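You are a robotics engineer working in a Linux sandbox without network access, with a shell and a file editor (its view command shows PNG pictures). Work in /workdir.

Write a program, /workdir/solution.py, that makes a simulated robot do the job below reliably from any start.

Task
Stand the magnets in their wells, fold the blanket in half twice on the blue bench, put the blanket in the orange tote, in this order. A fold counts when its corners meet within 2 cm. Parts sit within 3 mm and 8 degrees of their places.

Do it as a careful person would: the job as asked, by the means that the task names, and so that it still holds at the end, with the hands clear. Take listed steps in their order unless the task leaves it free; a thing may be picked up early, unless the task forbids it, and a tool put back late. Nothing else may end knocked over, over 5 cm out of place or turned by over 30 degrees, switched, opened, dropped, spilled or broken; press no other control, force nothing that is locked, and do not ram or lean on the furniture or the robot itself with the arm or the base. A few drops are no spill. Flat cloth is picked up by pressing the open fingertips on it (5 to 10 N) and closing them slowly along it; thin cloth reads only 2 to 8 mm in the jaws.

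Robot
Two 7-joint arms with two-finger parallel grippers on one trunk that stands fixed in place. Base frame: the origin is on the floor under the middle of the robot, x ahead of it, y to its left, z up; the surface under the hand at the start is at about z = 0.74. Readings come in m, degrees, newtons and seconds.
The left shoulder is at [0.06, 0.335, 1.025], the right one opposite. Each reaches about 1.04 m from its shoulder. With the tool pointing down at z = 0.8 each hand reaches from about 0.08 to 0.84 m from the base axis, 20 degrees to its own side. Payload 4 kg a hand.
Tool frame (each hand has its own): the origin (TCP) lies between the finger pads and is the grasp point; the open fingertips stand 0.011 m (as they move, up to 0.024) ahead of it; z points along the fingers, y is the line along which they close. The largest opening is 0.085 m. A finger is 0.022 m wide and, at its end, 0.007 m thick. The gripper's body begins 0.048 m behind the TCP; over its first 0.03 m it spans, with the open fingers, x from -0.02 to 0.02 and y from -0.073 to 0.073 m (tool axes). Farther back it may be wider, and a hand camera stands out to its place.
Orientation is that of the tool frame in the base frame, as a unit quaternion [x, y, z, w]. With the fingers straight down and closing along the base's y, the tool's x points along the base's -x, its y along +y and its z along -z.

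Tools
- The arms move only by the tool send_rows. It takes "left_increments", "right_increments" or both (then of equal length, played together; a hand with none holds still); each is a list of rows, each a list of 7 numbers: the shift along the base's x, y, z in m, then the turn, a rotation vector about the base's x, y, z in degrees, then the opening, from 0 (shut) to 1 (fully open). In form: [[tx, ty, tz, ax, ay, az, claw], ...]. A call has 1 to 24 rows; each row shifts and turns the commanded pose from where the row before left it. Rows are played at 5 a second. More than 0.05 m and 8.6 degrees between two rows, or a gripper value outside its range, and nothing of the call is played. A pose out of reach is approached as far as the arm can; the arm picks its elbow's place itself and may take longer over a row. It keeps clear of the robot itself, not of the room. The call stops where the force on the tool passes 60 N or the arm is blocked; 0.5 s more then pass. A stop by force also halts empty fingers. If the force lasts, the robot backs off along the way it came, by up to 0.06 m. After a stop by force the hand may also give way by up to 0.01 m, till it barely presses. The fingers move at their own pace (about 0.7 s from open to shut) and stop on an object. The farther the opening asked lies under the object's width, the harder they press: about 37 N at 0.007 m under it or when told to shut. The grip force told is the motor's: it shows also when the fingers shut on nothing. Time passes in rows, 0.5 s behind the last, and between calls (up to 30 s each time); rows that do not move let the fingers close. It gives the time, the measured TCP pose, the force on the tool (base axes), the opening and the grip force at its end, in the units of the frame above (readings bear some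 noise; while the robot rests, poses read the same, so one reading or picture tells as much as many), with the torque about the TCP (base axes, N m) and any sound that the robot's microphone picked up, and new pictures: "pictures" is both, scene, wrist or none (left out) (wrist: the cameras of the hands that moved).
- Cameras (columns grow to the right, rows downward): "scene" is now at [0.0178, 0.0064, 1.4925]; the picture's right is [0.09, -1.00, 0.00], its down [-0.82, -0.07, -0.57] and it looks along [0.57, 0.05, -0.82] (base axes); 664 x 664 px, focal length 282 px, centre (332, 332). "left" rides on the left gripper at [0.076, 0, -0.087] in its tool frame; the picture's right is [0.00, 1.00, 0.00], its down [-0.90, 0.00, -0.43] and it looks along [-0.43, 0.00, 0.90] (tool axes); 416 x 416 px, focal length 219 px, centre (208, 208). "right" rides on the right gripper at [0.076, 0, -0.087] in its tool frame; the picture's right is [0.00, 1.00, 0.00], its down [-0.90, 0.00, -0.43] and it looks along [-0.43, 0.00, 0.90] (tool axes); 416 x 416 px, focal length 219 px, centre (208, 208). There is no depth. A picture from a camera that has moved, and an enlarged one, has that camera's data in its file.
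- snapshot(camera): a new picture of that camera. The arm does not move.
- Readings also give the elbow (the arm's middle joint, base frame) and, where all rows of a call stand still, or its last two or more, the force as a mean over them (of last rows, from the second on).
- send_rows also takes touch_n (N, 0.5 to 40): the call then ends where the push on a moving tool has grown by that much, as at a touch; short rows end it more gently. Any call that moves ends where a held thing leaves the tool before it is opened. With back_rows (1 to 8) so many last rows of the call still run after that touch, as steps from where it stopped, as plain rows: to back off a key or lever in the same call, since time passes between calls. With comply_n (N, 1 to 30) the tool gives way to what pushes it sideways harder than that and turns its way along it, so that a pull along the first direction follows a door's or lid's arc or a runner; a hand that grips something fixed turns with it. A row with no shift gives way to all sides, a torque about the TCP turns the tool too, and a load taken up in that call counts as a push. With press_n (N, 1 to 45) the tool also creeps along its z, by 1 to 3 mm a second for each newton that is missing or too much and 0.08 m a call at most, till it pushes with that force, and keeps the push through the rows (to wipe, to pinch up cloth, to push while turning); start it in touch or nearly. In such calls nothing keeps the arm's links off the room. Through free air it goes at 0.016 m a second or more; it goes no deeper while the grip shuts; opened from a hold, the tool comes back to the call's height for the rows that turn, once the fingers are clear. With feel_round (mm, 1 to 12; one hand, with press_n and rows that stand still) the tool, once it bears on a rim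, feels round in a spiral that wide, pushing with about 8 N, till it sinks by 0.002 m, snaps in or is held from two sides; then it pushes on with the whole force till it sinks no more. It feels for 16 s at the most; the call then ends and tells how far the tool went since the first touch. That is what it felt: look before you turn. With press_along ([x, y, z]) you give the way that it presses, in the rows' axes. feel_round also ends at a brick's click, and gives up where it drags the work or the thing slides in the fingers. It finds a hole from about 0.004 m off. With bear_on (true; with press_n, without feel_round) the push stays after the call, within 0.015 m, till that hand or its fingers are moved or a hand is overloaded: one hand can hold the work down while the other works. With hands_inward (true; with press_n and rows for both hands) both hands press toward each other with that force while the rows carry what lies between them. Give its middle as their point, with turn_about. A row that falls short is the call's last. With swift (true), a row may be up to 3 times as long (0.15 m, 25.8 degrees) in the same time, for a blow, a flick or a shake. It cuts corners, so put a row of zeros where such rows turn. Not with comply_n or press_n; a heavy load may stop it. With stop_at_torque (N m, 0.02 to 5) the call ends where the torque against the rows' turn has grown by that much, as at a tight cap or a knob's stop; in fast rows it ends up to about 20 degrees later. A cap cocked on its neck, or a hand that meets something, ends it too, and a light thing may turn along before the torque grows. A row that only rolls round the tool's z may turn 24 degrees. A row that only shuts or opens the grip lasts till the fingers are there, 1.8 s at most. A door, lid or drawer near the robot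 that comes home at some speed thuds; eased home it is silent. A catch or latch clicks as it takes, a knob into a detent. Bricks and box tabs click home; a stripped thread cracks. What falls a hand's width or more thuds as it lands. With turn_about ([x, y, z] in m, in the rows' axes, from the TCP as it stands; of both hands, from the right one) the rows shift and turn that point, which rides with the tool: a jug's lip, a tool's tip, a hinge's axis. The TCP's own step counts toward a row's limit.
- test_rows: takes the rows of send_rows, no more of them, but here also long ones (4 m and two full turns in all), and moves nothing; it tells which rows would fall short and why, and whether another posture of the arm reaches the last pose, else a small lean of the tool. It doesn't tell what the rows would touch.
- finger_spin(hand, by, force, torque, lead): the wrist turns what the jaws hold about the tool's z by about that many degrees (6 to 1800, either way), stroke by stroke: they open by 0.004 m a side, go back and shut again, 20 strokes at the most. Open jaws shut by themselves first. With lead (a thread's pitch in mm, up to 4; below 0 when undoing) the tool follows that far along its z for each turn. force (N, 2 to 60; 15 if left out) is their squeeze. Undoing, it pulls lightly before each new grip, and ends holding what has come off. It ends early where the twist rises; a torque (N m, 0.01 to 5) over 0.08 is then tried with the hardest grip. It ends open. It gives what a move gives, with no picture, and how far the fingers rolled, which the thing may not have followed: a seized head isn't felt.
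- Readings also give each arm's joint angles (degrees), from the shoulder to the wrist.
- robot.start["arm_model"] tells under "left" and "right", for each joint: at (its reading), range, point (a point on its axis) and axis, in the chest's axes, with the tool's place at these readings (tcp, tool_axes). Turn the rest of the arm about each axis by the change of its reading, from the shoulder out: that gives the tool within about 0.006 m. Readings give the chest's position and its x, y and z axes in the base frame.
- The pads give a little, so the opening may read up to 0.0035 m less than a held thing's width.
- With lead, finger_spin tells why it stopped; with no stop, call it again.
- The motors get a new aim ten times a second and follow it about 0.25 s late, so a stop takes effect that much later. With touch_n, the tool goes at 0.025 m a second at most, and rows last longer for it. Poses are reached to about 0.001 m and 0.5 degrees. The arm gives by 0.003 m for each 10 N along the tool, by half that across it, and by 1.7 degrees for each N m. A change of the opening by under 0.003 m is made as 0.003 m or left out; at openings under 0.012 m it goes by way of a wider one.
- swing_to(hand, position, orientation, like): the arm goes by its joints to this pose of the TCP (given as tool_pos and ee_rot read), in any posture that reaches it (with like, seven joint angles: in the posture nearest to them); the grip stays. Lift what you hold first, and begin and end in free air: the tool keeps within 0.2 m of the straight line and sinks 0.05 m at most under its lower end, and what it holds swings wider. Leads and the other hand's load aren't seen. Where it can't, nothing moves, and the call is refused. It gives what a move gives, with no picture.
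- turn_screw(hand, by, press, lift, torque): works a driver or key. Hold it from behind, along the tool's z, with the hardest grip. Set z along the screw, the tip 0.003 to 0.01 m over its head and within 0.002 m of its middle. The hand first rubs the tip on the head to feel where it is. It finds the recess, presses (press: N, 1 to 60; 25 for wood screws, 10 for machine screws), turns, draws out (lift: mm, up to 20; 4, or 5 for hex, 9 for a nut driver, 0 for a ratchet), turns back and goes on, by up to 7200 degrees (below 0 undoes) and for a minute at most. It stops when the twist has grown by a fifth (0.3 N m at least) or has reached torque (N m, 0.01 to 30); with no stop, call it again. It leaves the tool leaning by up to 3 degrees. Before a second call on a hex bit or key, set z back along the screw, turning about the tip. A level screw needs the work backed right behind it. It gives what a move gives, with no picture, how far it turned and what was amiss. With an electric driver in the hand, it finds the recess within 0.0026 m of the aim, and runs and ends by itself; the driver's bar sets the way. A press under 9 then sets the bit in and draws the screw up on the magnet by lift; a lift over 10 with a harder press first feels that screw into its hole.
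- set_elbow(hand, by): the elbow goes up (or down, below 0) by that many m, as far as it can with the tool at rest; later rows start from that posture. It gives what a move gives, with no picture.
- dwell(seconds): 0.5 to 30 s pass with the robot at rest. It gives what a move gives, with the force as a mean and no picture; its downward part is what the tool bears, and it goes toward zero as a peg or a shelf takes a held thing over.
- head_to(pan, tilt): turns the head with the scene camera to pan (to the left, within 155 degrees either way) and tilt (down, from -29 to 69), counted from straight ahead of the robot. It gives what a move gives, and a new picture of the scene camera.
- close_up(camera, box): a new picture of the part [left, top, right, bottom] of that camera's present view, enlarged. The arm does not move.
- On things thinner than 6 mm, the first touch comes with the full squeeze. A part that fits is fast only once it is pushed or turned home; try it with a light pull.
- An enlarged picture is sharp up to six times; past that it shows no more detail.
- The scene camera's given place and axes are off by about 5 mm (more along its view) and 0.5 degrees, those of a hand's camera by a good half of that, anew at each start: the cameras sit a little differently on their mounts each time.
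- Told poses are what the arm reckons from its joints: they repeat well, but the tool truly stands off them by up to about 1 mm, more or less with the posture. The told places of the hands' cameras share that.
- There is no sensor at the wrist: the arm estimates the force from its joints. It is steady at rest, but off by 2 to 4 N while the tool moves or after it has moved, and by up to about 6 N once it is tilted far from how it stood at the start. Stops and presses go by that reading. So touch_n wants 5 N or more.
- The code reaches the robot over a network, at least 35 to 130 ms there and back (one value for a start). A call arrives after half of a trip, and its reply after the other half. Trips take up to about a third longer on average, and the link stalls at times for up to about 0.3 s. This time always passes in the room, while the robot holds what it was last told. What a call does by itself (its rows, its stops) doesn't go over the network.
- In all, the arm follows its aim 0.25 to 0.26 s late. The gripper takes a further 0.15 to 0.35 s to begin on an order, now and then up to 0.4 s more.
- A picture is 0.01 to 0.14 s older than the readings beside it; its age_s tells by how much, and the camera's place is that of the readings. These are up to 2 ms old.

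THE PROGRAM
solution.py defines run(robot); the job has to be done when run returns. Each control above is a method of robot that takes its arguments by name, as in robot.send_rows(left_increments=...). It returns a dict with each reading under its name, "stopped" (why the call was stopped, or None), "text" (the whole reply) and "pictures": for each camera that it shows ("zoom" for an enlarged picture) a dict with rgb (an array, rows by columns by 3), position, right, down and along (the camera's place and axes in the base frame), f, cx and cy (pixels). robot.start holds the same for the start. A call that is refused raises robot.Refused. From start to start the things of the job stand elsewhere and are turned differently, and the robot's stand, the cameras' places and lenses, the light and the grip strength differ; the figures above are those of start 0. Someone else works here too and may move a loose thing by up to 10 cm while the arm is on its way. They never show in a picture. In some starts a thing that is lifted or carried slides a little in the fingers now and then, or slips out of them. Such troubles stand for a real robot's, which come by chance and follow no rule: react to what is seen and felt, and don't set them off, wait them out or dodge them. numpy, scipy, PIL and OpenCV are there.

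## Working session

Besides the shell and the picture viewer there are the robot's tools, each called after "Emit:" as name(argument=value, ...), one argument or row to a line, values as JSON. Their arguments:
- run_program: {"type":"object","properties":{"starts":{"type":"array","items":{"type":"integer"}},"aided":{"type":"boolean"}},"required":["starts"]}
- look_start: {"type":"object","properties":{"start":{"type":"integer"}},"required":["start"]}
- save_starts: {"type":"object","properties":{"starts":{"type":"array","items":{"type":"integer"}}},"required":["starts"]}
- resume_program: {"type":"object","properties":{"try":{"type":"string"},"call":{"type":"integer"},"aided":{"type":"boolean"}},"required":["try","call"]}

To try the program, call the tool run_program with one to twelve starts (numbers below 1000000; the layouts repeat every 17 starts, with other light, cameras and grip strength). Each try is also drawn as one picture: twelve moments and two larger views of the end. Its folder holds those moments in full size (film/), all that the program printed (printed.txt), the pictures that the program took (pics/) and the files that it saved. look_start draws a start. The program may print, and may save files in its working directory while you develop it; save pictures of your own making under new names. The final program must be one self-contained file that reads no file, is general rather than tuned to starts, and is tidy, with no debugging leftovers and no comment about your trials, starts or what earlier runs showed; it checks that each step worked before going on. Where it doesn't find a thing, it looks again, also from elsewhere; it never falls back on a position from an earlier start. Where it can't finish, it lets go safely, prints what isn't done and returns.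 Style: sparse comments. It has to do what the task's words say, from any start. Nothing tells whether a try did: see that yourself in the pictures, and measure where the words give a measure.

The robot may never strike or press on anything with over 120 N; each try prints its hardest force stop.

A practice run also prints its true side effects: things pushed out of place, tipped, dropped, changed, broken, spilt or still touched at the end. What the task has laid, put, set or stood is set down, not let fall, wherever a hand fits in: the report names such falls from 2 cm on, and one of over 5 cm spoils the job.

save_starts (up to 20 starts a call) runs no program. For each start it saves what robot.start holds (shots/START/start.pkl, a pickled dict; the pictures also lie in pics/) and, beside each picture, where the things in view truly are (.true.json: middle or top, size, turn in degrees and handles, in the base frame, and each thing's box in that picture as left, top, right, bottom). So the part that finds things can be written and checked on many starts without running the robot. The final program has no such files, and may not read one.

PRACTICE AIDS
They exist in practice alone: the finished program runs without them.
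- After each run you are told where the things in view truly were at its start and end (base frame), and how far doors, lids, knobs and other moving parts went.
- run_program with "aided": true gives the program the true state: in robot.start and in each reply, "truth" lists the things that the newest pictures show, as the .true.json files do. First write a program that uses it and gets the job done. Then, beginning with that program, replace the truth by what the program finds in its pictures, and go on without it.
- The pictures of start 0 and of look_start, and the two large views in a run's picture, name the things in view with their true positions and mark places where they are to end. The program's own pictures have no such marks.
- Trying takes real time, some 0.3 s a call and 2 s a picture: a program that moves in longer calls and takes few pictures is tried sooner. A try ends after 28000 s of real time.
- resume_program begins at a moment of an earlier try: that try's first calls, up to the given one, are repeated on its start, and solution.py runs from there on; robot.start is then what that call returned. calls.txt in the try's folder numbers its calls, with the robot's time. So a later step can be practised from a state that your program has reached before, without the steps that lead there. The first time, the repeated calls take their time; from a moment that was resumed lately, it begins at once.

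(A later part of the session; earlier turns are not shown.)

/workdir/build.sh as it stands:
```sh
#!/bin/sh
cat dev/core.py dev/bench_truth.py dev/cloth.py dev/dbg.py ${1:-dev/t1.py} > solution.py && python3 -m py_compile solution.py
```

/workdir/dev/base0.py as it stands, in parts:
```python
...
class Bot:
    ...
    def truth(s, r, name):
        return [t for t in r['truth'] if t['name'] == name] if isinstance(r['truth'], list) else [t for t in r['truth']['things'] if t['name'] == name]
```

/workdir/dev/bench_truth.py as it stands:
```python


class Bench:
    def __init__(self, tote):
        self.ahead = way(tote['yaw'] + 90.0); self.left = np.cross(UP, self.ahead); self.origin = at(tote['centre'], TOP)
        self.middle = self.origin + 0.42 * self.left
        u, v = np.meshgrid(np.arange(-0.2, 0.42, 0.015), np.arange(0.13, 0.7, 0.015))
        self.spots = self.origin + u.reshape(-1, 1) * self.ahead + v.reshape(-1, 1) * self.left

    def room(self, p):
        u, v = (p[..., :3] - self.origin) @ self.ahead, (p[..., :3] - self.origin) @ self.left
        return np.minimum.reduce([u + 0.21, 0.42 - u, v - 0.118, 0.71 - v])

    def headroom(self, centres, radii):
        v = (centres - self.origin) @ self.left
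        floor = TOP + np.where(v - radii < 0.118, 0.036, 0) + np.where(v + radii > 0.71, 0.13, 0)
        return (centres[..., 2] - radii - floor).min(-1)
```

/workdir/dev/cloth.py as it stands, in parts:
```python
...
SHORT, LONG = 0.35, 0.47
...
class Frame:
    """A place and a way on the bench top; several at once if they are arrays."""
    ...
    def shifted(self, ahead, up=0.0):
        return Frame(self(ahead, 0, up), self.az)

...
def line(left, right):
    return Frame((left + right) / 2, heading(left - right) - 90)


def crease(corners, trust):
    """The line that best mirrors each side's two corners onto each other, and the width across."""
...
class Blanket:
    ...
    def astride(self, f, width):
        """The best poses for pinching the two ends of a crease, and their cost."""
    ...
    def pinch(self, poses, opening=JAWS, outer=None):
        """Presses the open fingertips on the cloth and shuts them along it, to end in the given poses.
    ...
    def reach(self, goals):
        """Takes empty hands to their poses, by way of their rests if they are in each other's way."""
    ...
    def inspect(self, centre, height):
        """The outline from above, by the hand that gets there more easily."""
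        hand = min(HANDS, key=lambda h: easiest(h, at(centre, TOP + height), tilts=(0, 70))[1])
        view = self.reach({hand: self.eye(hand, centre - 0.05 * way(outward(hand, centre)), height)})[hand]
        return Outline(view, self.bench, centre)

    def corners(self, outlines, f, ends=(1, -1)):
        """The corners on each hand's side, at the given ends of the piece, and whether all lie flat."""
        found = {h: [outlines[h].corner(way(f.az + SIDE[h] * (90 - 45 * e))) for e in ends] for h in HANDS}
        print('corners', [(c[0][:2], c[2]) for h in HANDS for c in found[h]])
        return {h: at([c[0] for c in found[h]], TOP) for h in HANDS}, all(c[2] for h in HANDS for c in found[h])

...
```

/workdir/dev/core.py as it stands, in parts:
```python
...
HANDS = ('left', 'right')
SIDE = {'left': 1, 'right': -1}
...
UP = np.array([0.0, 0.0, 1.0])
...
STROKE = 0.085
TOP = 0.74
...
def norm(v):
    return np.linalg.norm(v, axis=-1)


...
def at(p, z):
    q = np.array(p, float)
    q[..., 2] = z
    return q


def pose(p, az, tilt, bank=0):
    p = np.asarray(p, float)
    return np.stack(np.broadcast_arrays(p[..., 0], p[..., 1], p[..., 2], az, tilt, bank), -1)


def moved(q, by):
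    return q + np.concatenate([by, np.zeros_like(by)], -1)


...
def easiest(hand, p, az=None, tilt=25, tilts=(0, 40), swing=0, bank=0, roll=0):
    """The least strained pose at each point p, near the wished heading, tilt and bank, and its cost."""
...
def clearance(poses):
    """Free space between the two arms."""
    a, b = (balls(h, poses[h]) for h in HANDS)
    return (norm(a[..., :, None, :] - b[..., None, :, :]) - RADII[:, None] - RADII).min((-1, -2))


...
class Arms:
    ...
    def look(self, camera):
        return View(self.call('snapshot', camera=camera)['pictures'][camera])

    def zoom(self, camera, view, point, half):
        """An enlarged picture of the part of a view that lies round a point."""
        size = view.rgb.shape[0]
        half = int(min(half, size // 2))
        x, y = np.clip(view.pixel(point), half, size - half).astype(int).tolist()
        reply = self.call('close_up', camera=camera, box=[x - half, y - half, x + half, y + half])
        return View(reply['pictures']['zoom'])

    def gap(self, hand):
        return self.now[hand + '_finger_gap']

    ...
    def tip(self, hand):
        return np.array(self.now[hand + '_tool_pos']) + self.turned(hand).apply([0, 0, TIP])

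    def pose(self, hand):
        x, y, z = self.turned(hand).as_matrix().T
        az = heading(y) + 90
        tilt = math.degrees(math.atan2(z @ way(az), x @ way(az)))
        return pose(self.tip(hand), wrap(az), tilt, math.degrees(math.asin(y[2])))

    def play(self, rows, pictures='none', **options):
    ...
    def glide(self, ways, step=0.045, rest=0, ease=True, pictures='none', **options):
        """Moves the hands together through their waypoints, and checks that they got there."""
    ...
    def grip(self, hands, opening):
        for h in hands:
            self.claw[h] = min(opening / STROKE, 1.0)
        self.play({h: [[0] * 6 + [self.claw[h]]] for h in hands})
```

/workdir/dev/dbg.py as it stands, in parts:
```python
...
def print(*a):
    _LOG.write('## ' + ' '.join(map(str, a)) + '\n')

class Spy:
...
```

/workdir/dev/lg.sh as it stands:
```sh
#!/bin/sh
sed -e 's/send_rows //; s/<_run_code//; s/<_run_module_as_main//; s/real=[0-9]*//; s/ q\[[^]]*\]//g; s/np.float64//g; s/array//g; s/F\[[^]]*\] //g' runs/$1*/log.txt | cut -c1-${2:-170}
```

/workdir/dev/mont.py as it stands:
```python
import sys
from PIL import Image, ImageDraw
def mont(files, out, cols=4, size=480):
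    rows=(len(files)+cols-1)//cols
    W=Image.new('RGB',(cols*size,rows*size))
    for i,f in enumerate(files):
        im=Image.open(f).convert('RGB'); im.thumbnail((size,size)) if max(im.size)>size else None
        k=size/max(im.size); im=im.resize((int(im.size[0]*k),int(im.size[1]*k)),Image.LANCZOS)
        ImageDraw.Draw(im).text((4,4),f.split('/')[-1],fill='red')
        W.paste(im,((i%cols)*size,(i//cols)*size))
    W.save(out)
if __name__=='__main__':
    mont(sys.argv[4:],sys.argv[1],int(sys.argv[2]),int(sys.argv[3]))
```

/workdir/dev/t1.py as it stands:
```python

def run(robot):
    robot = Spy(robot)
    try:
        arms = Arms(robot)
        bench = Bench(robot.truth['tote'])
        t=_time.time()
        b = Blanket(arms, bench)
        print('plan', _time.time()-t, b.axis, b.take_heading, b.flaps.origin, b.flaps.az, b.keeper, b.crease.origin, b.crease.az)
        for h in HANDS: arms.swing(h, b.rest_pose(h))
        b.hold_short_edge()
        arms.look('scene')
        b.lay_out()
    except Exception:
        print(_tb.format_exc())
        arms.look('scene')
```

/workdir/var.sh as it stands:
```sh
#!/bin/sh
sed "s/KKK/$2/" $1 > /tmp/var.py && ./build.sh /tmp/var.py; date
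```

View /workdir/v/m.png

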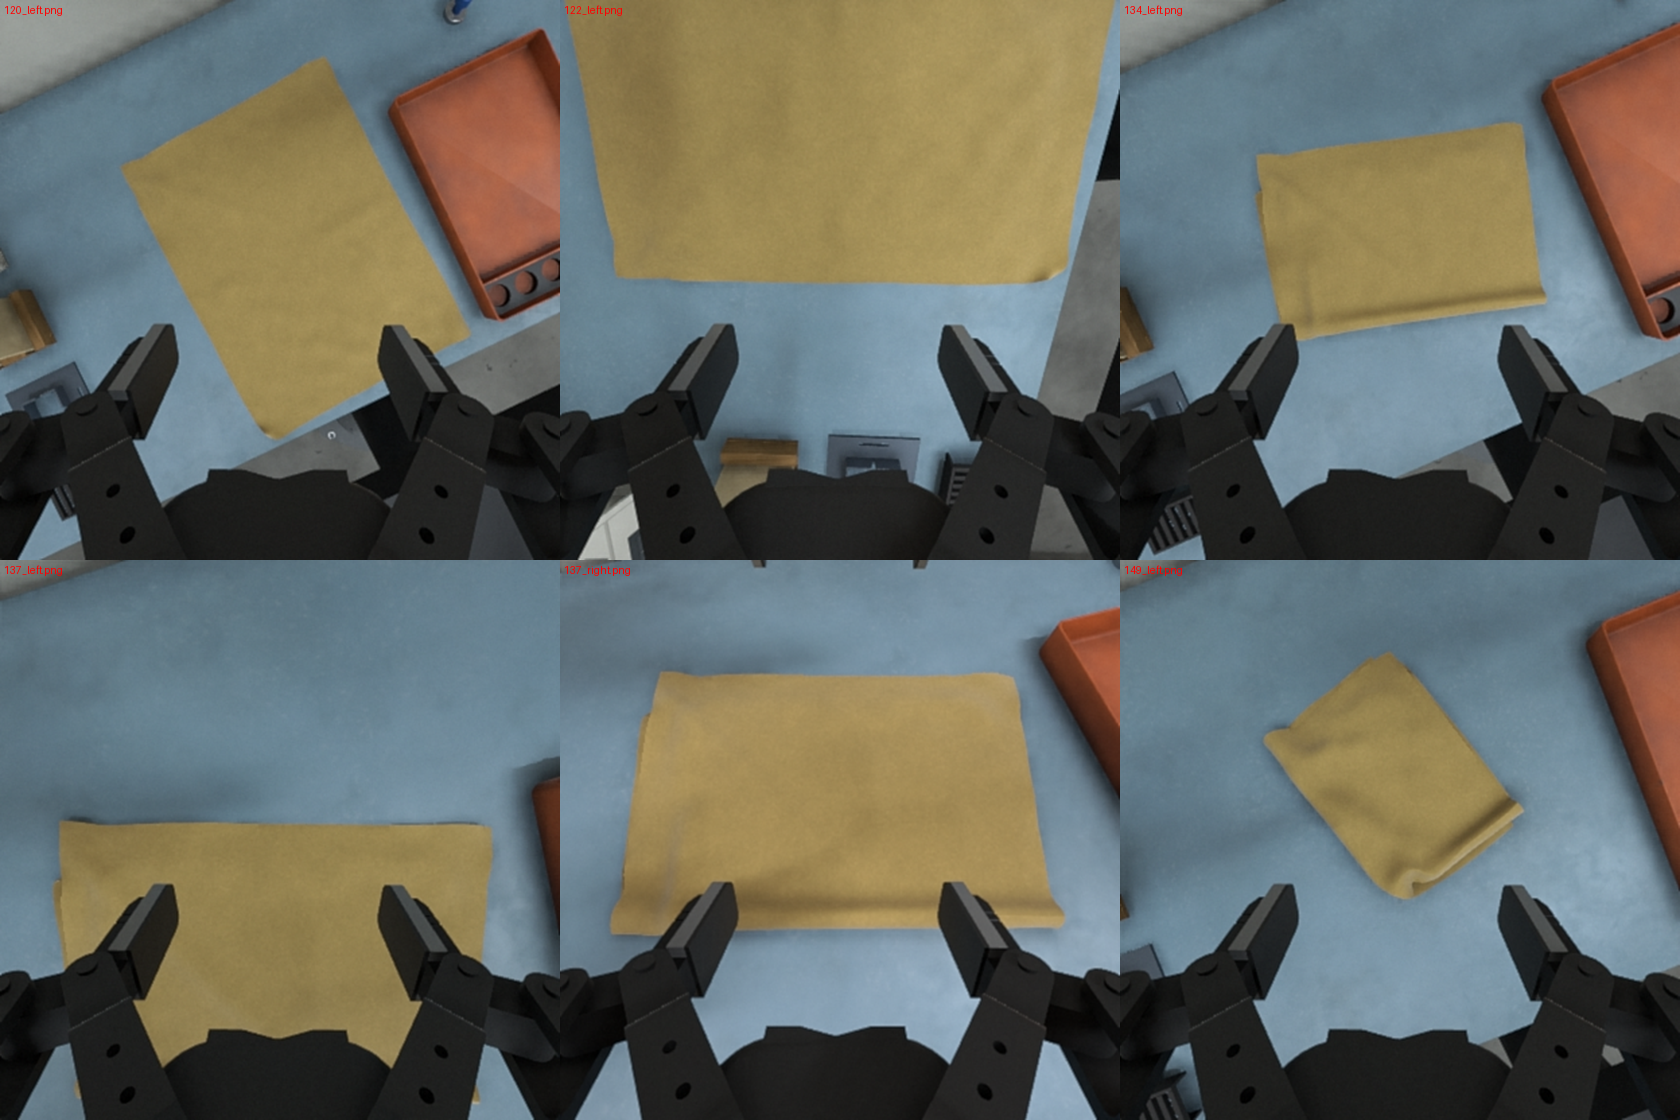

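```bash
cd /workdir; sed -n 88,97p runs/024_start1/calls.txt | cut -c1-150; cat > dev/t5.py <<'EOF'

def run(robot):
    robot = Spy(robot)
    try:
        arms = Arms(robot)
        arms.look('scene')
        bench = Bench(dict(centre=[0.52,-0.265,0.756], yaw=-90))
        b = Blanket.__new__(Blanket); b.arms, b.bench = arms, bench
        f = Frame(np.array([0.565, 0.062, TOP]), 2.6); width = 0.341
        grips = b.astride(f, width)[0]
        b.pinch(grips, STROKE)
        arms.look('left'); arms.look('right')
        global LEAN
        LEAN = 0
        g = Frame(np.array([0.565, 0.062, TOP]), 2.6)
        track = b.track(f, grips, g, 1, LONG / 2)[0]
        arms.glide({h: [p[h] for p in track[:4]] for h in HANDS}, step=0.04, rest=8, pictures='both')
        arms.zoom('scene', arms.look('scene'), g(0.18, 0, 0.1), 110)
        mid = {h: (track[3][h] + track[4][h]) / 2 for h in HANDS}
        arms.glide({h: [mid[h]] for h in HANDS}, step=0.03, pictures='wrist')
        arms.glide({h: [track[4][h]] for h in HANDS}, step=0.03, pictures='wrist')
        arms.glide({h: [p[h] for p in track[5:]] for h in HANDS}, step=0.03, pictures='wrist')
        arms.zoom('scene', arms.look('scene'), g(0, 0, 0), 110)
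    except Exception:
        print(_tb.format_exc())
EOF
./build.sh dev/t5.py
```

```text
88 270.3 s send_rows
89 274.1 s send_rows
90 276.0 s send_rows
91 278.8 s send_rows
92 282.4 s send_rows
93 284.8 s send_rows
94 292.1 s send_rows
95 293.3 s send_rows
96 301.0 s send_rows
97 305.4 s send_rows
```

Emit:
resume_program(
  try="024_start1",
  call=92,
  aided=true,
)

```text
start 1: the program ran to its end; ended at 305 s after 14 calls; force stops 0; side effects: spark blanket is still touched; picture: runs/025_start1/film.png
truly, at the start (base frame, m): magnet middle [0.575, -0.422, 0.757], turned 58.0 degrees; magnet middle [0.352, -0.42, 0.757], turned 84.0 degrees; magnet middle [0.464, -0.437, 0.757], turned -59.0 degrees; magnet middle [0.646, -0.451, 0.757], turned -143.0 degrees; magnet middle [0.78, -0.303, 0.757], turned -150.0 degrees; blanket middle [0.621, 0.149, 0.76], its own corners [[0.463, 0.176, 0.741], [0.582, 0.106, 0.741], [0.682, 0.225, 0.746], [0.626, 0.102, 0.741]], 23% lying open; blue bench top [0.625, 0.234, 0.74], turned 90.0 degrees; orange tote top [0.548, -0.265, 0.744], turned -90.0 degrees; spool washer middle [0.56, -0.585, 0.745], turned -90.0 degrees; small wire spool middle [0.45, -0.628, 0.769], turned -90.0 degrees; tote middle [0.52, -0.265, 0.756], turned -90.0 degrees; brake disc middle [0.56, -0.66, 0.745], turned -90.0 degrees; brake spring middle [0.61, -0.725, 0.75], turned -90.0 degrees; wing nut middle [0.61, -0.795, 0.75], turned -90.0 degrees
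truly, at the end (base frame, m): magnet middle [0.575, -0.422, 0.757], turned 58.0 degrees; magnet middle [0.352, -0.42, 0.757], turned 84.0 degrees; magnet middle [0.464, -0.437, 0.757], turned -59.0 degrees; magnet middle [0.646, -0.451, 0.757], turned -143.0 degrees; magnet middle [0.78, -0.303, 0.757], turned -150.0 degrees; blanket middle [0.562, 0.071, 0.745], its own corners [[0.682, -0.103, 0.741], [0.644, 0.234, 0.745], [0.652, 0.259, 0.75], [0.688, -0.093, 0.742]], 44% lying open; orange tote top [0.548, -0.265, 0.744], turned -90.0 degrees; tote middle [0.52, -0.265, 0.756], turned -90.0 degrees; flue top middle [0.5, 0.497, 0.75], turned -90.0 degrees; fire grate middle [0.38, 0.5, 0.752], turned 0.0 degrees; firebrick liner middle [0.64, 0.474, 0.803], turned -90.0 degrees; liner comb middle [0.64, 0.5, 0.752], turned -90.0 degrees; firebrick liner middle [0.64, 0.526, 0.803], turned -90.0 degrees
```

```bash
cd /workdir; sh dev/lg.sh 025 230; ls runs/025_start1/pics | grep png | tr '\n' ' '
```

```text
[1] snapshot look t=None  scene
     c [[0.335, -0.123, 0.741], [0.327, 0.223, 0.741], [0.792, 0.247, 0.741], [0.807, -0.102, 0.741]] open 0.99 top 0.753
[2] pinch t=284.7   | l [0.557 0.208 0.737] gap 0.0853 g0.0 | r [ 0.571 -0.085  0.738] gap 0.0853 g0.0
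[3] pinch t=293.0   | l [0.559 0.208 0.743] gap 0.0031 g28.6 | r [ 0.573 -0.084  0.743] gap 0.0024 g30.9
     c [[0.376, -0.124, 0.741], [0.369, 0.225, 0.741], [0.739, 0.26, 0.741], [0.775, -0.088, 0.741]] open 0.82 top 0.775
[4] pinch t=294.2   | l [0.558 0.208 0.763] gap 0.0031 g28.4 | r [ 0.572 -0.084  0.763] gap 0.0024 g30.4
     c [[0.375, -0.12, 0.741], [0.368, 0.224, 0.741], [0.737, 0.261, 0.741], [0.772, -0.089, 0.741]] open 0.82 top 0.795
[5] snapshot look t=None  left
[6] snapshot look t=None  right
[7] _run_code t=298.8  scene+right+left | l [0.746 0.217 0.969] gap 0.0031 g28.3 | r [ 0.759 -0.076  0.97 ] gap 0.0024 g31.2
     c [[0.753, -0.099, 0.764], [0.731, 0.24, 0.78], [0.745, 0.258, 0.781], [0.776, -0.094, 0.771]] open 0.09 top 0.998
[8] snapshot look t=None  scene
     c [[0.751, -0.099, 0.764], [0.73, 0.24, 0.78], [0.744, 0.258, 0.781], [0.774, -0.095, 0.771]] open 0.09 top 0.998
[9] close_up zoom t=None  zoom
     > 3.02 times; it has an f, cx and cy of its own
     c [[0.751, -0.099, 0.764], [0.73, 0.24, 0.78], [0.743, 0.258, 0.781], [0.773, -0.095, 0.771]] open 0.1 top 0.998
[10] _run_code t=300.8  right+left | l [0.676 0.214 0.931] gap 0.0031 g28.1 | r [ 0.689 -0.079  0.93 ] gap 0.0024 g30.2
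     c [[0.714, -0.102, 0.741], [0.68, 0.239, 0.755], [0.691, 0.259, 0.748], [0.728, -0.092, 0.741]] open 0.1 top 0.96
[11] _run_code t=302.5  right+left | l [0.606 0.211 0.89 ] gap 0.0031 g28.9 | r [ 0.619 -0.082  0.889] gap 0.0024 g30.8
     c [[0.713, -0.099, 0.744], [0.674, 0.235, 0.75], [0.691, 0.252, 0.759], [0.723, -0.088, 0.741]] open 0.22 top 0.92
[12] _run_code t=305.1  right+left | l [0.471 0.204 0.752] gap 0.0031 g28.8 | r [ 0.484 -0.088  0.753] gap 0.0024 g30.7
     c [[0.682, -0.103, 0.741], [0.644, 0.234, 0.745], [0.652, 0.259, 0.75], [0.688, -0.093, 0.742]] open 0.44 top 0.784
[13] snapshot look t=None  scene
[14] close_up zoom t=None  zoom
     > 3.02 times; it has an f, cx and cy of its own
123_left.png 123_right.png 124_scene.png 128_left.png 129_right.png 130_left.png 130_right.png 130_scene.png 131_scene.png 132_zoom.png 133_left.png 133_right.png 134_left.png 134_right.png 135_left.png 135_right.png 136_scene.png 137_zoom.png 
```

```bash
cd /workdir; P=runs/025_start1/pics; python3 dev/mont.py v/m.png 4 440 $P/128_left.png $P/130_left.png $P/133_left.png $P/134_left.png $P/129_right.png $P/130_right.png $P/133_right.png $P/134_right.png $P/132_zoom.png $P/137_zoom.png $P/135_left.png $P/135_right.png
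```

```text
(no output)
```

View /workdir/v/m.png

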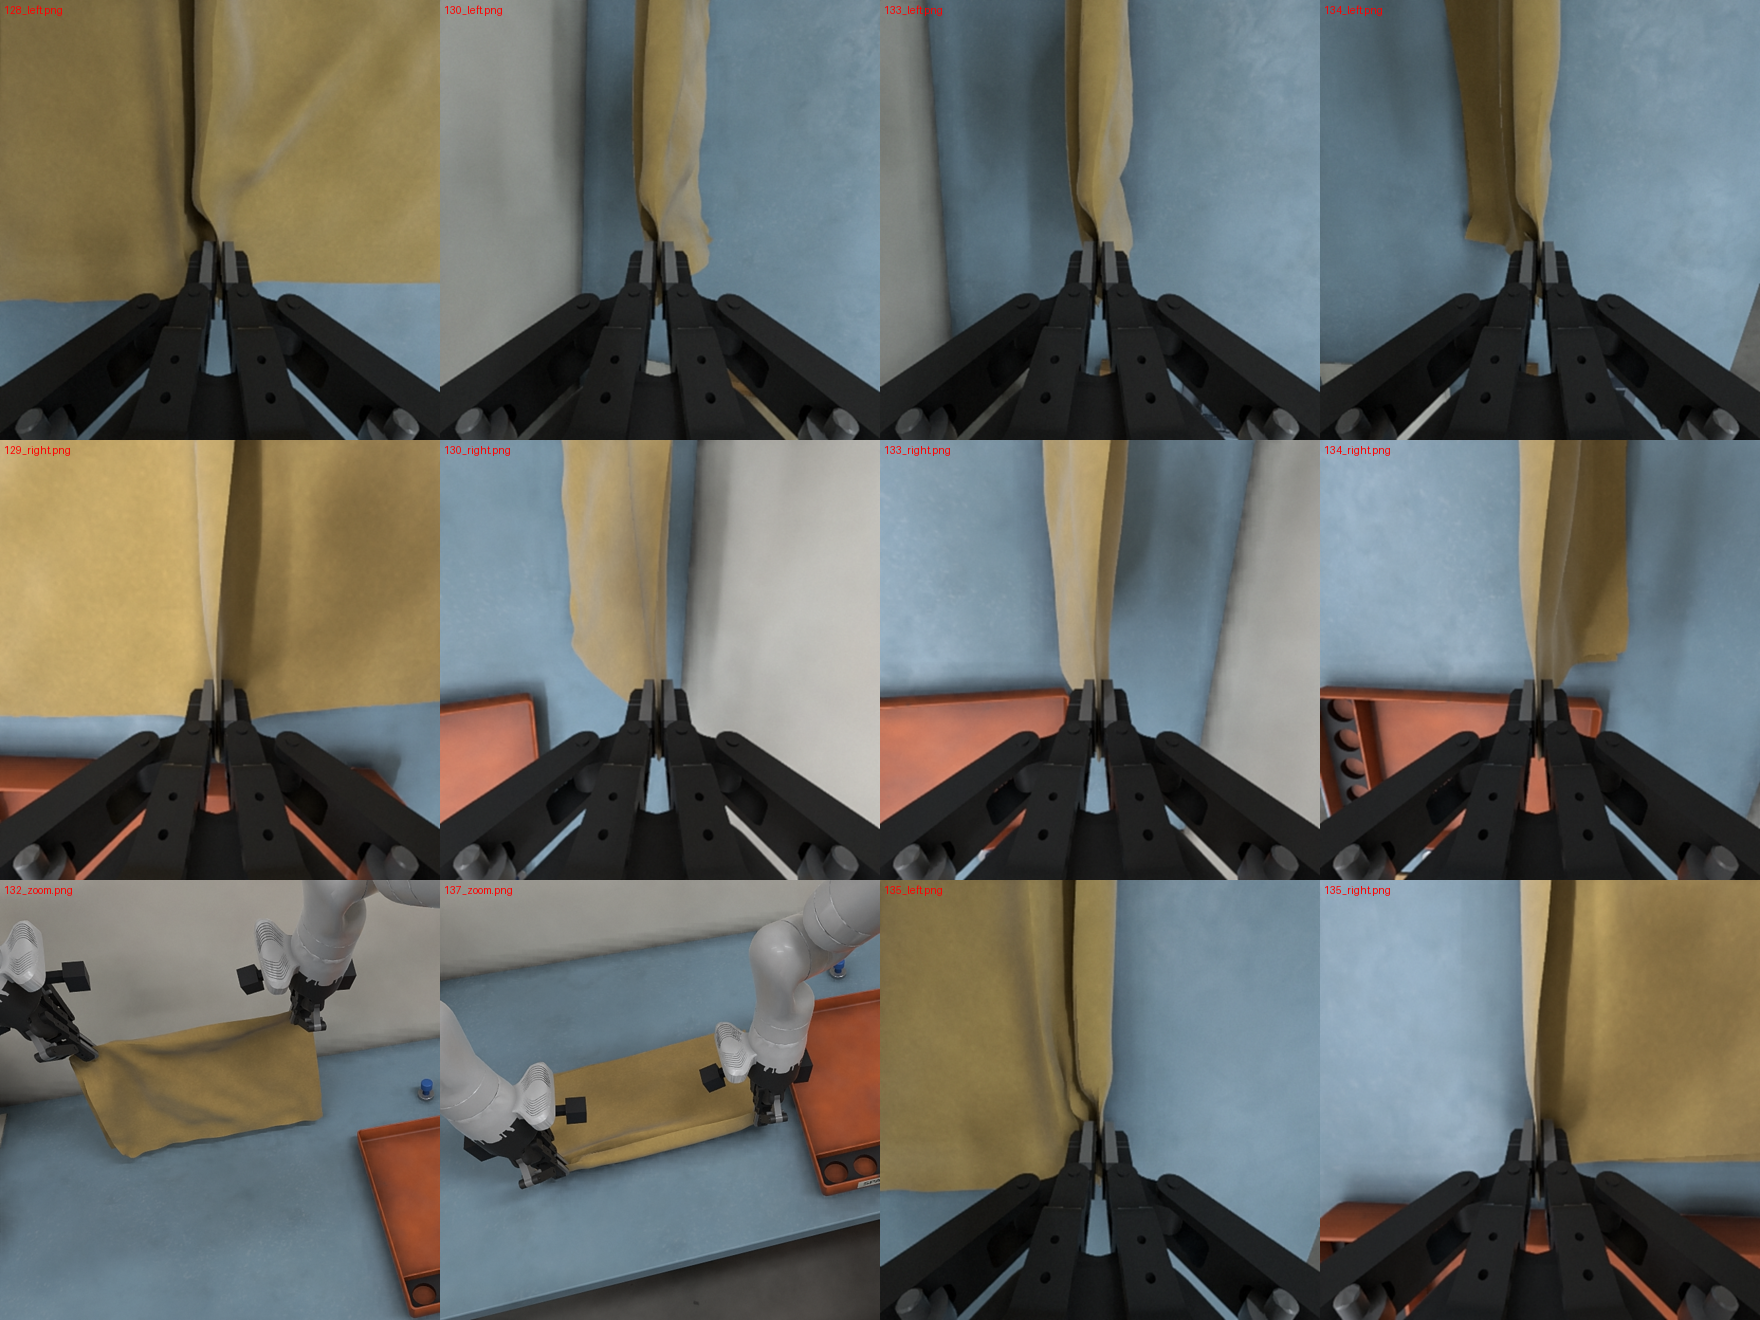

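```bash
cd /workdir; cat > dev/t6.py <<'EOF'

def run(robot):
    robot = Spy(robot)
    try:
        arms = Arms(robot)
        arms.look('scene')
        bench = Bench(dict(centre=[0.52,-0.265,0.756], yaw=-90))
        b = Blanket.__new__(Blanket); b.arms, b.bench = arms, bench
        def cs():
            c = at(robot.corners(), TOP); return {'left': c[[2, 1]], 'right': c[[3, 0]]}
        for opening, force, n in KKK:
            c0 = cs()
            f, width = crease(c0, {h: 1 for h in HANDS})
            grips = b.astride(f, width)[0]
            t0 = arms.now['time']
            for h in HANDS: arms.claw[h] = opening / STROKE
            low = 0.011 - 0.012 * (opening / STROKE) ** 2
            arms.glide({h: [moved(q, up * UP) for up in (0.03, low + 0.003)] for h, q in grips.items()}, rest=2)
            tq = lambda: [np.round([arms.now[h + '_ft_force'][2], np.array(arms.now[h + '_ft_torque']) @ f.left], 2) for h in HANDS]
            before = tq()
            arms.play({h: [[0] * 6 + [opening / STROKE]] * 6 for h in HANDS}, press_n=force, press_along=[0, 0, -1], bear_on=True)
            pressed = tq()
            share = np.r_[np.linspace(1, 0, n + 1)[1:], 0]
            arms.play({h: np.c_[np.zeros((len(share), 6)), share * opening / STROKE] for h in HANDS}, press_n=force, press_along=[0, 0, -1])
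            for h in HANDS: arms.claw[h] = 0
            c1 = cs()
            move = {h: np.round(1000 * (c1[h] - c0[h]) @ f.ahead * [-1, 1]) for h in HANDS}
            arms.play({h: [[0, 0, 0.015, 0, 0, 0, 0]] * 3 + [[0] * 7] for h in HANDS})
            gaps = [arms.gap(h) for h in HANDS]
            c2 = cs(); g = line(arms.tip('left'), arms.tip('right'))
            mis = {h: np.round(1000 * np.array([(c2[h].sum(0) - 2 * g.origin) @ g.ahead, (c2[h][0] - c2[h][1]) @ g.left])) for h in HANDS}
            print('PINCH', opening, force, n, 'free', before, 'pressed', pressed, 'gather(far,near)', move, 'gaps', gaps, 'mis', mis, 'dt', arms.now['time'] - t0)
            arms.play({h: [[0, 0, -0.014, 0, 0, 0, 0]] * 3 for h in HANDS})
            share = np.r_[0, 0, np.linspace(0.25, 1, 6), 1, 1] * min(opening + 0.02, STROKE) / STROKE
            arms.play({h: np.c_[np.zeros((len(share), 6)), share] for h in HANDS}, press_n=6, press_along=[0, 0, -1])
            for h in HANDS: arms.claw[h] = share[-1]
            arms.glide({h: [moved(arms.pose(h), 0.03 * UP)] for h in HANDS})
            c = cs(); print('  after', np.round([norm(c[h][0] - c[h][1]) for h in HANDS], 3), robot.truth['blanket']['top_z'])
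    except Exception:
        print(_tb.format_exc())
    arms.look('scene')
EOF
./var.sh dev/t6.py "[(0.05,8,8),(0.05,10,8),(0.06,10,8),(0.04,10,6),(0.05,10,4),(0.07,10,10),(0.06,10,5),(0.045,10,8)]"
```

```text
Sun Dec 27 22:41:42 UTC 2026
```

Emit:
resume_program(
  try="024_start1",
  call=92,
  aided=true,
)

```text
start 1: the program ran to its end; ended at 432 s after 58 calls; force stops 0; side effects: none; picture: runs/026_start1/film.png
truly, at the start (base frame, m): magnet middle [0.575, -0.422, 0.757], turned 58.0 degrees; magnet middle [0.352, -0.42, 0.757], turned 84.0 degrees; magnet middle [0.464, -0.437, 0.757], turned -59.0 degrees; magnet middle [0.646, -0.451, 0.757], turned -143.0 degrees; magnet middle [0.78, -0.303, 0.757], turned -150.0 degrees; blanket middle [0.621, 0.149, 0.76], its own corners [[0.463, 0.176, 0.741], [0.582, 0.106, 0.741], [0.682, 0.225, 0.746], [0.626, 0.102, 0.741]], 23% lying open; blue bench top [0.625, 0.234, 0.74], turned 90.0 degrees; orange tote top [0.548, -0.265, 0.744], turned -90.0 degrees; spool washer middle [0.56, -0.585, 0.745], turned -90.0 degrees; small wire spool middle [0.45, -0.628, 0.769], turned -90.0 degrees; tote middle [0.52, -0.265, 0.756], turned -90.0 degrees; brake disc middle [0.56, -0.66, 0.745], turned -90.0 degrees; brake spring middle [0.61, -0.725, 0.75], turned -90.0 degrees; wing nut middle [0.61, -0.795, 0.75], turned -90.0 degrees
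truly, at the end (base frame, m): magnet middle [0.575, -0.422, 0.757], turned 58.0 degrees; magnet middle [0.352, -0.42, 0.757], turned 84.0 degrees; magnet middle [0.464, -0.437, 0.757], turned -59.0 degrees; magnet middle [0.646, -0.451, 0.757], turned -143.0 degrees; magnet middle [0.78, -0.303, 0.757], turned -150.0 degrees; blanket middle [0.587, 0.055, 0.744], its own corners [[0.385, -0.1, 0.741], [0.432, 0.23, 0.741], [0.805, 0.205, 0.741], [0.738, -0.138, 0.741]], 76% lying open; blue bench top [0.625, 0.234, 0.74], turned 90.0 degrees; orange tote top [0.548, -0.265, 0.744], turned -90.0 degrees; tote middle [0.52, -0.265, 0.756], turned -90.0 degrees; firebrick liner middle [0.64, 0.474, 0.803], turned -90.0 degrees; liner comb middle [0.64, 0.5, 0.752], turned -90.0 degrees; flue top middle [0.5, 0.497, 0.75], turned -90.0 degrees; firebrick liner middle [0.64, 0.526, 0.803], turned -90.0 degrees; fire grate middle [0.38, 0.5, 0.752], turned 0.0 degrees
```

```bash
cd /workdir; sh dev/lg.sh 026 330 | grep -E '^##|>'
```

```text
## PINCH 0.05 8 8 free [([1.3 , 0.09]), ([ 1.8 , -0.24])] pressed [([ 6.4 , -0.07]), ([ 3.  , -0.26])] gather(far,near) {'left': ([13., 23.]), 'right': ([19., 23.])} gaps [0.0024, 0.0024] mis {'left': ([11., -0.]), 'right': ([-1., -3.])} dt 20.5
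##   after [0.43  0.442] 0.757
## PINCH 0.05 10 8 free [([1.3 , 0.15]), ([ 1.2, -0.5])] pressed [([7.6 , 0.12]), ([ 7.8 , -0.35])] gather(far,near) {'left': ([14.,  2.]), 'right': ([10., 20.])} gaps [0.0027, 0.0024] mis {'left': ([-8., 17.]), 'right': ([ 2., 14.])} dt 13.199999999999989
##   after [0.415 0.429] 0.765
     > stopped in row 2 (left hand): the held thing left the tool; the commanded pose is now the measured one
## PINCH 0.06 10 8 free [([0.  , 0.07]), ([ 0.2, -0.3])] pressed [([9.2 , 0.35]), ([ 8.3 , -0.57])] gather(far,near) {'left': ([1., 4.]), 'right': ([ 2., -1.])} gaps [0.002, 0.0] mis {'left': ([ 8., -1.]), 'right': ([-14.,  -3.])} dt 6.199999999999989
##   after [0.441 0.399] 0.76
## PINCH 0.04 10 6 free [([1.  , 0.13]), ([ 0.6 , -0.26])] pressed [([9.7 , 0.33]), ([ 9.  , -0.32])] gather(far,near) {'left': ([15., 16.]), 'right': ([14., -8.])} gaps [0.002, 0.0027] mis {'left': ([ 7., -3.]), 'right': ([-21.,  -9.])} dt 14.399999999999977
##   after [0.428 0.417] 0.758
## PINCH 0.05 10 4 free [([ 1., -0.]), ([ 2.6 , -0.53])] pressed [([10.1 ,  0.14]), ([ 7.1 , -0.36])] gather(far,near) {'left': ([15., 13.]), 'right': ([18.,  9.])} gaps [0.0024, 0.0027] mis {'left': ([-8., 19.]), 'right': ([ 4., 15.])} dt 11.5
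##   after [0.42  0.436] 0.764
## PINCH 0.07 10 10 free [([2.6 , 0.13]), ([ 1.1 , -0.29])] pressed [([6.4 , 0.31]), ([ 8.2 , -0.23])] gather(far,near) {'left': ([24., 38.]), 'right': ([26., 16.])} gaps [0.0031, 0.0037] mis {'left': ([15., -4.]), 'right': ([-18., -11.])} dt 12.100000000000023
##   after [0.378 0.405] 0.763
## PINCH 0.06 10 5 free [([1.2 , 0.06]), ([ 0.1, -0.4])] pressed [([7.4 , 0.24]), ([ 8.1 , -0.49])] gather(far,near) {'left': ([17.,  9.]), 'right': ([26., 10.])} gaps [0.0116, 0.0041] mis {'left': ([ 9., -9.]), 'right': ([-33., -15.])} dt 12.0
##   after [0.378 0.389] 0.762
## PINCH 0.045 10 8 free [([0.1 , 0.04]), ([ 1. , -0.2])] pressed [([10.4 ,  0.06]), ([ 9.1 , -0.47])] gather(far,near) {'left': ([25.,  7.]), 'right': ([19.,  2.])} gaps [0.0041, 0.0037] mis {'left': ([-21.,  10.]), 'right': ([-34.,   5.])} dt 9.799999999999955
##   after [0.374 0.355] 0.771
```

```bash
cd /workdir; cat > dev/t7.py <<'EOF'

def run(robot):
    robot = Spy(robot)
    try:
        arms = Arms(robot)
        arms.look('scene')
        bench = Bench(dict(centre=[0.52,-0.265,0.756], yaw=-90))
        b = Blanket.__new__(Blanket); b.arms, b.bench = arms, bench
        O = dict(opening=0.085, inset=0.024, mode='edge', shift=0.0, release='sweep', second=True)
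        O.update(KKK); print(O)
        global INSET, LEAN
        INSET = O['inset']; LEAN = 0
        mm = lambda x: np.round(1000 * np.array(x)).astype(int).tolist()
        def pairs(P, g, mirrored):
            c = robot.corners()
            if mirrored: return [mm([(c[i] + c[j] - 2 * g.origin) @ g.ahead, (c[i] - c[j]) @ g.left]) for i, j in P]
            return [mm([(c[i] - c[j]) @ g.ahead, (c[i] - c[j]) @ g.left, c[i][2] - TOP, c[j][2] - TOP]) for i, j in P]
        def fold(f, width, length, P):
            grips = b.astride(f, width)[0]
            b.reach({h: moved(q, 0.06 * UP) for h, q in grips.items()})
            print('BEFORE', pairs(P, f, True))
            b.pinch(grips, O['opening'])
            arms.look('left'); arms.look('right')
            print('PINCH (ahead half longer, lateral)', pairs(P, line(arms.tip('left'), arms.tip('right')), True), [arms.gap(h) for h in HANDS])
            w = norm(grips['left'][:3] - grips['right'][:3]); hang = length / 2 - O['opening'] * 0.42
            def poses(g):
                return {h: easiest(h, g(0, SIDE[h] * w / 2), q[3] + g.az - f.az, q[4], (-20, 40), roll=15 * int(g.origin[2] > 0.82))[0] for h, q in grips.items()}
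            e = Frame(np.array([0.31, 0.085, TOP]), 0.0)
            if O['mode'] == 'edge':
                st = [e.shifted(-0.04, hang + 0.04), e.shifted(-0.04, 0.04), e.shifted(0.02, 0.03), e.shifted(hang + 0.03, 0.015)]
            else:
                st = [e.shifted(a, up) for a, up in ((-0.03, hang + 0.03), (0.08, hang - 0.025), (hang + 0.04, 0.04), (hang + 0.1, 0.015))]
            lift = [Frame(at(f.origin + s * (st[0].origin - f.origin), TOP + r * (hang + 0.04)), f.az + s * (0 - f.az)) for s, r in ((0.05, 0.5), (0.2, 1), (0.6, 1))]
            arms.glide({h: [poses(g)[h] for g in lift + st[:1]] for h in HANDS}, step=0.04, rest=3)
            print('HANG', pairs(P, e, False))
            arms.glide({h: [poses(g)[h] for g in st[1:]] for h in HANDS}, step=0.025)
            print('LAID (ahead half minus other)', pairs(P, e, False), [arms.gap(h) for h in HANDS])
            arms.grip(HANDS, 0.026)
            arms.glide({h: [moved(arms.pose(h), d) for d in (0.008 * UP, 0.008 * UP + 0.035 * e.ahead, 0.08 * UP + 0.04 * e.ahead)] for h in HANDS}, step=0.02)
            print('FREE', pairs(P, e, False), robot.truth['blanket']['top_z'])
            return e.shifted(hang + 0.06 - length / 4)
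        c = at(robot.corners(), TOP)
        f, width = crease({'left': c[[2, 1]], 'right': c[[3, 0]]}, {h: 1 for h in HANDS})
        g = fold(f.shifted(O['shift']), width, LONG, [(2, 1), (3, 0)])
        outline = b.inspect(g.origin, 0.26)
        if O['second']:
            f = Frame(g.origin, -90.0)
            cs, _ = b.corners({h: outline for h in HANDS}, f)
            c = at(robot.corners(), TOP)
            cs['right'] = np.array([c[[0, 3]].mean(0), c[[1, 2]].mean(0)])
            f, width = crease(cs, {'left': 0.4, 'right': 1})
            g = fold(f, width, SHORT, [(3, 2), (0, 1)])
            b.inspect(g.origin, 0.2)
            c = robot.corners(); print('WORST', mm(max(norm(p - q) for p in c for q in c)))
    except Exception:
        print(_tb.format_exc())
        arms.look('scene')
EOF
./var.sh dev/t7.py "dict(opening=0.065)"
```

```text
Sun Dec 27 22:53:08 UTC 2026
```

Emit:
resume_program(
  try="024_start1",
  call=92,
  aided=true,
)

```text
start 1: the program ran to its end; ended at 343 s after 24 calls; force stops 0; side effects: spark blanket is still touched; picture: runs/027_start1/film.png
truly, at the start (base frame, m): magnet middle [0.575, -0.422, 0.757], turned 58.0 degrees; magnet middle [0.352, -0.42, 0.757], turned 84.0 degrees; magnet middle [0.464, -0.437, 0.757], turned -59.0 degrees; magnet middle [0.646, -0.451, 0.757], turned -143.0 degrees; magnet middle [0.78, -0.303, 0.757], turned -150.0 degrees; blanket middle [0.621, 0.149, 0.76], its own corners [[0.463, 0.176, 0.741], [0.582, 0.106, 0.741], [0.682, 0.225, 0.746], [0.626, 0.102, 0.741]], 23% lying open; blue bench top [0.625, 0.234, 0.74], turned 90.0 degrees; orange tote top [0.548, -0.265, 0.744], turned -90.0 degrees; spool washer middle [0.56, -0.585, 0.745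], turned -90.0 degrees; small wire spool middle [0.45, -0.628, 0.769], turned -90.0 degrees; tote middle [0.52, -0.265, 0.756], turned -90.0 degrees; brake disc middle [0.56, -0.66, 0.745], turned -90.0 degrees; brake spring middle [0.61, -0.725, 0.75], turned -90.0 degrees; wing nut middle [0.61, -0.795, 0.75], turned -90.0 degrees
truly, at the end (base frame, m): magnet middle [0.575, -0.422, 0.757], turned 58.0 degrees; magnet middle [0.352, -0.42, 0.757], turned 84.0 degrees; magnet middle [0.464, -0.437, 0.757], turned -59.0 degrees; magnet middle [0.646, -0.451, 0.757], turned -143.0 degrees; blanket middle [0.271, 0.08, 0.855], its own corners [[0.276, -0.025, 0.776], [0.269, -0.038, 0.783], [0.281, -0.038, 0.763], [0.275, -0.012, 0.763]], 6% lying open; blue bench top [0.625, 0.234, 0.74], turned 90.0 degrees; orange tote top [0.548, -0.265, 0.744], turned -90.0 degrees; fire grate middle [0.38, 0.5, 0.752], turned 0.0 degrees; tote middle [0.52, -0.265, 0.756], turned -90.0 degrees; flue top middle [0.5, 0.497, 0.75], turned -90.0 degrees
```

```bash
cd /workdir; sh dev/lg.sh 027 330 | grep -E '^##|>|Error|Setb';  ls runs/027_start1/pics | grep png | tr '\n' ' '
```

```text
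## {'opening': 0.065, 'inset': 0.024, 'mode': 'edge', 'shift': 0.0, 'release': 'sweep', 'second': True}
## BEFORE [[3, 4], [-3, 1]]
## PINCH (ahead half longer, lateral) [[6, 4], [-2, -2]] [0.0024, 0.0024]
## HANG [[9, 6, 30, 40], [8, -5, 45, 41]]
## LAID (ahead half minus other) [[2, 12, 1, 1], [9, 2, 1, 1]] [0.0024, 0.0027]
## FREE [[2, 11, 1, 1], [10, 2, 1, 1]] 0.757
## corners [(([ 0.587, -0.086]), True), (([0.574, 0.271]), True), (([ 0.349, -0.091]), True), (([0.345, 0.26 ]), True)]
## BEFORE [[-5, 2], [8, -6]]
## PINCH (ahead half longer, lateral) [[7, 22], [20, 14]] [0.0041, 0.0112]
## HANG [[-6, 26, 23, 23], [8, 13, 36, 43]]
## Traceback (most recent call last):
    raise Setback('the arms would meet')
<run_path>.Setback: the arms would meet
124_left.png 124_right.png 125_scene.png 126_left.png 126_right.png 130_left.png 131_right.png 140_left.png 140_right.png 143_left.png 143_right.png 148_left.png 149_right.png 151_scene.png 
```

```bash
cd /workdir; sh dev/lg.sh 027 200 | sed -n '22,50p'; P=runs/027_start1/pics; python3 dev/mont.py v/m.png 3 480 $P/130_left.png $P/131_right.png $P/140_left.png $P/143_right.png $P/148_left.png $P/149_right.png
```

```text
     c [[0.348, -0.095, 0.741], [0.343, 0.25, 0.741], [0.345, 0.261, 0.741], [0.358, -0.093, 0.741]] open 0.49 top 0.78
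[11] fold t=306.4   | l [0.588 0.235 0.835] gap 0.0265 g0.1 | r [ 0.588 -0.065  0.835] gap 0.0255 g0.0
## FREE [[2, 11, 1, 1], [10, 2, 1, 1]] 0.757
[12] swing_to swing<reach<inspect t=310.4   | l [0.533 0.495 1.06 ] gap 0.0265 g0.1
[13] reach<inspect t=313.9   | r [ 0.556 -0.276  1.06 ] gap 0.0847 g0.0
[14] reach<inspect t=317.0  right+left | l [0.392 0.126 1.   ] gap 0.0853 g0.0 | r [ 0.557 -0.276  1.06 ] gap 0.0847 g0.1
## corners [(([ 0.587, -0.086]), True), (([0.574, 0.271]), True), (([ 0.349, -0.091]), True), (([0.345, 0.26 ]), True)]
[15] reach<fold t=320.1   | l [0.534 0.495 1.06 ] gap 0.0853 g0.1
[16] reach<fold t=320.8   | r [ 0.557 -0.276  1.06 ] gap 0.0847 g0.0
[17] reach<fold t=324.3  right+left | l [0.557 0.088 0.8  ] gap 0.0853 g0.1 | r [0.372 0.082 0.8  ] gap 0.0847 g0.1
## BEFORE [[-5, 2], [8, -6]]
[18] pinch<fold t=325.8   | l [0.557 0.088 0.742] gap 0.0653 g0.2 | r [0.373 0.082 0.743] gap 0.0649 g0.7
[19] pinch<fold t=336.0   | l [0.558 0.087 0.743] gap 0.0082 g7.4 | r [0.374 0.083 0.748] gap 0.0119 g28.9
     c [[0.35, -0.068, 0.742], [0.336, 0.213, 0.741], [0.337, 0.224, 0.741], [0.358, -0.066, 0.741]] open 0.42 top 0.769
[20] pinch<fold t=337.6   | l [0.557 0.088 0.761] gap 0.0041 g31.1 | r [0.373 0.081 0.766] gap 0.0112 g27.6
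     c [[0.356, -0.071, 0.742], [0.332, 0.212, 0.741], [0.332, 0.223, 0.741], [0.364, -0.069, 0.741]] open 0.42 top 0.784
[21] snapshot look<fold t=None  left
[22] snapshot look<fold t=None  right
## PINCH (ahead half longer, lateral) [[7, 22], [20, 14]] [0.0041, 0.0112]
[23] fold t=342.7   | l [0.27  0.176 0.928] gap 0.0041 g30.8 | r [ 0.27  -0.006  0.928] gap 0.0041 g30.8
     c [[0.276, -0.025, 0.776], [0.268, -0.038, 0.783], [0.281, -0.038, 0.763], [0.275, -0.012, 0.763]] open 0.06 top 0.95
## HANG [[-6, 26, 23, 23], [8, 13, 36, 43]]
## Traceback (most recent call last):
  File "solution.py", line 996, in run
    g = fold(f, width, SHORT, [(3, 2), (0, 1)])
  File "solution.py", line 980, in fold
    arms.glide({h: [poses(g)[h] for g in st[1:]] for h in HANDS}, step=0.025)
    ~~~~~~~~~~^^^^^^^^^^^^^^^^^^^^^^^^^^^^^^^^^^^^^^^^^^^^^^^^^^^^^^^^^^^^^^^
  File "solution.py", line 277, in glide
```

View /workdir/v/m.png

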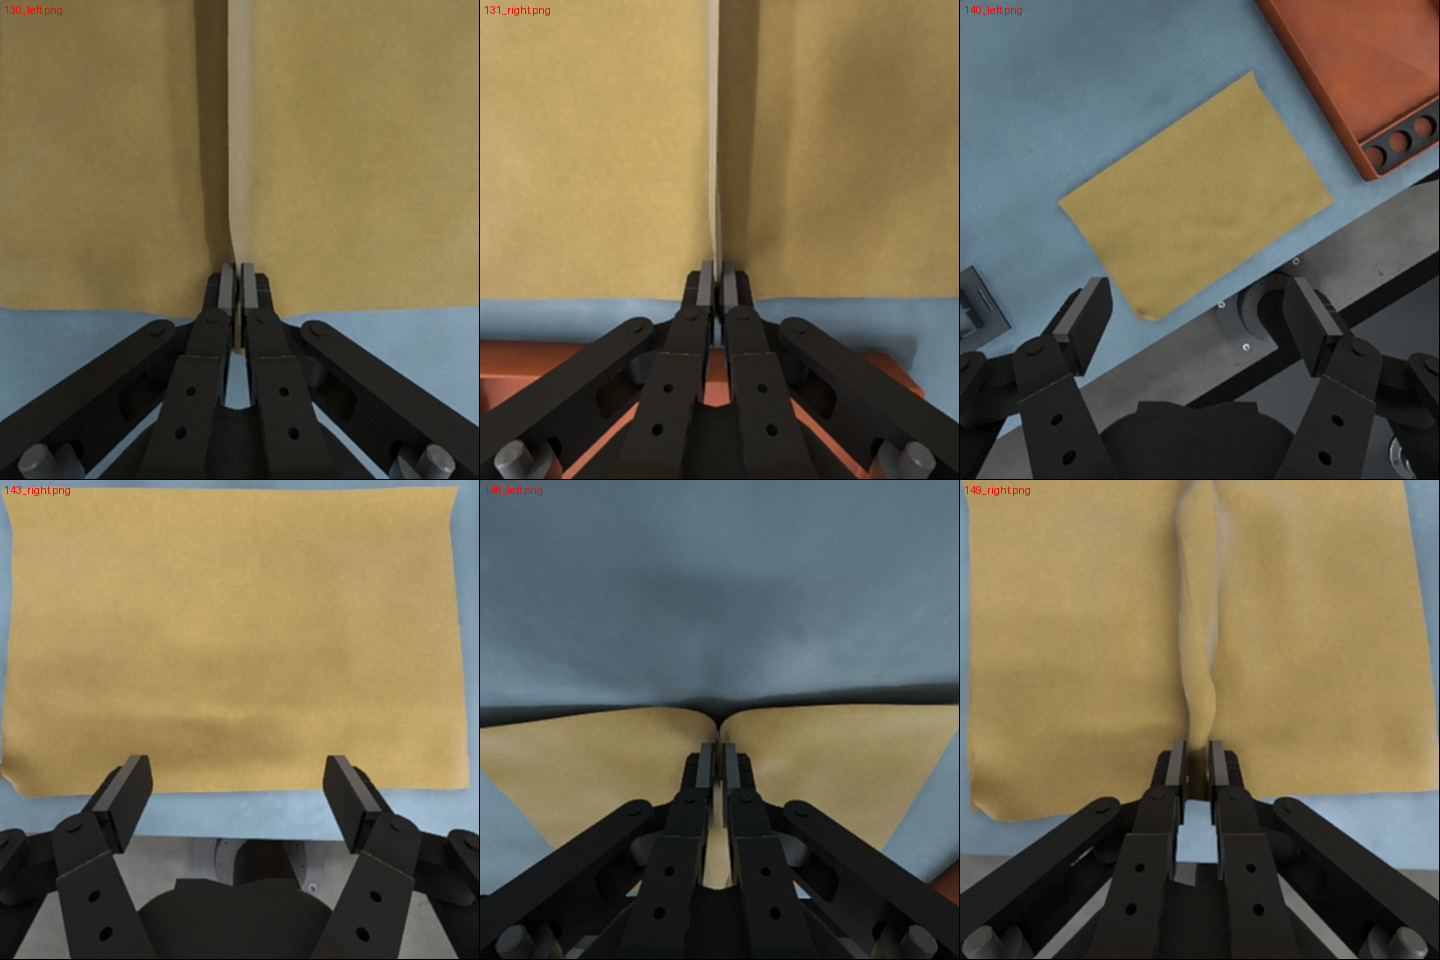

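```bash
cd /workdir; sed -n 107,111p runs/027_start1/calls.txt; cat > dev/t8.py <<'EOF'

def run(robot):
    robot = Spy(robot)
    try:
        arms = Arms(robot)
        arms.look('scene')
        bench = Bench(dict(centre=[0.52,-0.265,0.756], yaw=-90))
        b = Blanket.__new__(Blanket); b.arms, b.bench = arms, bench
        O = dict(opening=0.065, inset=0.028, aim=0.0, tilts=(0, 25))
        O.update(KKK); print(O)
        mm = lambda x: np.round(1000 * np.array(x)).astype(int).tolist()
        P = [(3, 2), (0, 1)]
        def pairs(g, mirrored):
            c = robot.corners()
            if mirrored: return [mm([(c[i] + c[j] - 2 * g.origin) @ g.ahead, (c[i] - c[j]) @ g.left]) for i, j in P]
            return [mm([c[j][2] - c[i][2], (c[i] - c[j]) @ g.left, (c[i] - c[j]) @ g.ahead]) for i, j in P]
        f = line(np.array([0.557, 0.088, TOP]), np.array([0.373, 0.082, TOP])).shifted(O['aim'])
        grips = {h: pose(f(0, SIDE[h] * (0.116 - O['inset'])), f.az + 90, t) for h, t in zip(HANDS, O['tilts'])}
        print('clear', clearance(grips))
        print('BEFORE', pairs(f, True))
        b.pinch(grips, O['opening'])
        arms.look('right')
        print('PINCH (ahead half longer, lateral)', pairs(line(arms.tip('left'), arms.tip('right')), True), [arms.gap(h) for h in HANDS])
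        arms.glide({h: [moved(arms.pose(h), 0.17 * UP)] for h in HANDS}, rest=4)
        print('HANG', pairs(line(arms.tip('left'), arms.tip('right')), False), [arms.gap(h) for h in HANDS])
    except Exception:
        print(_tb.format_exc())
EOF
./var.sh dev/t8.py "dict(aim=0.0)"
```

```text
107 320.1 s send_rows
108 320.8 s send_rows
109 324.3 s send_rows
110 325.8 s send_rows
111 336.0 s send_rows
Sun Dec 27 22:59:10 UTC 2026
```

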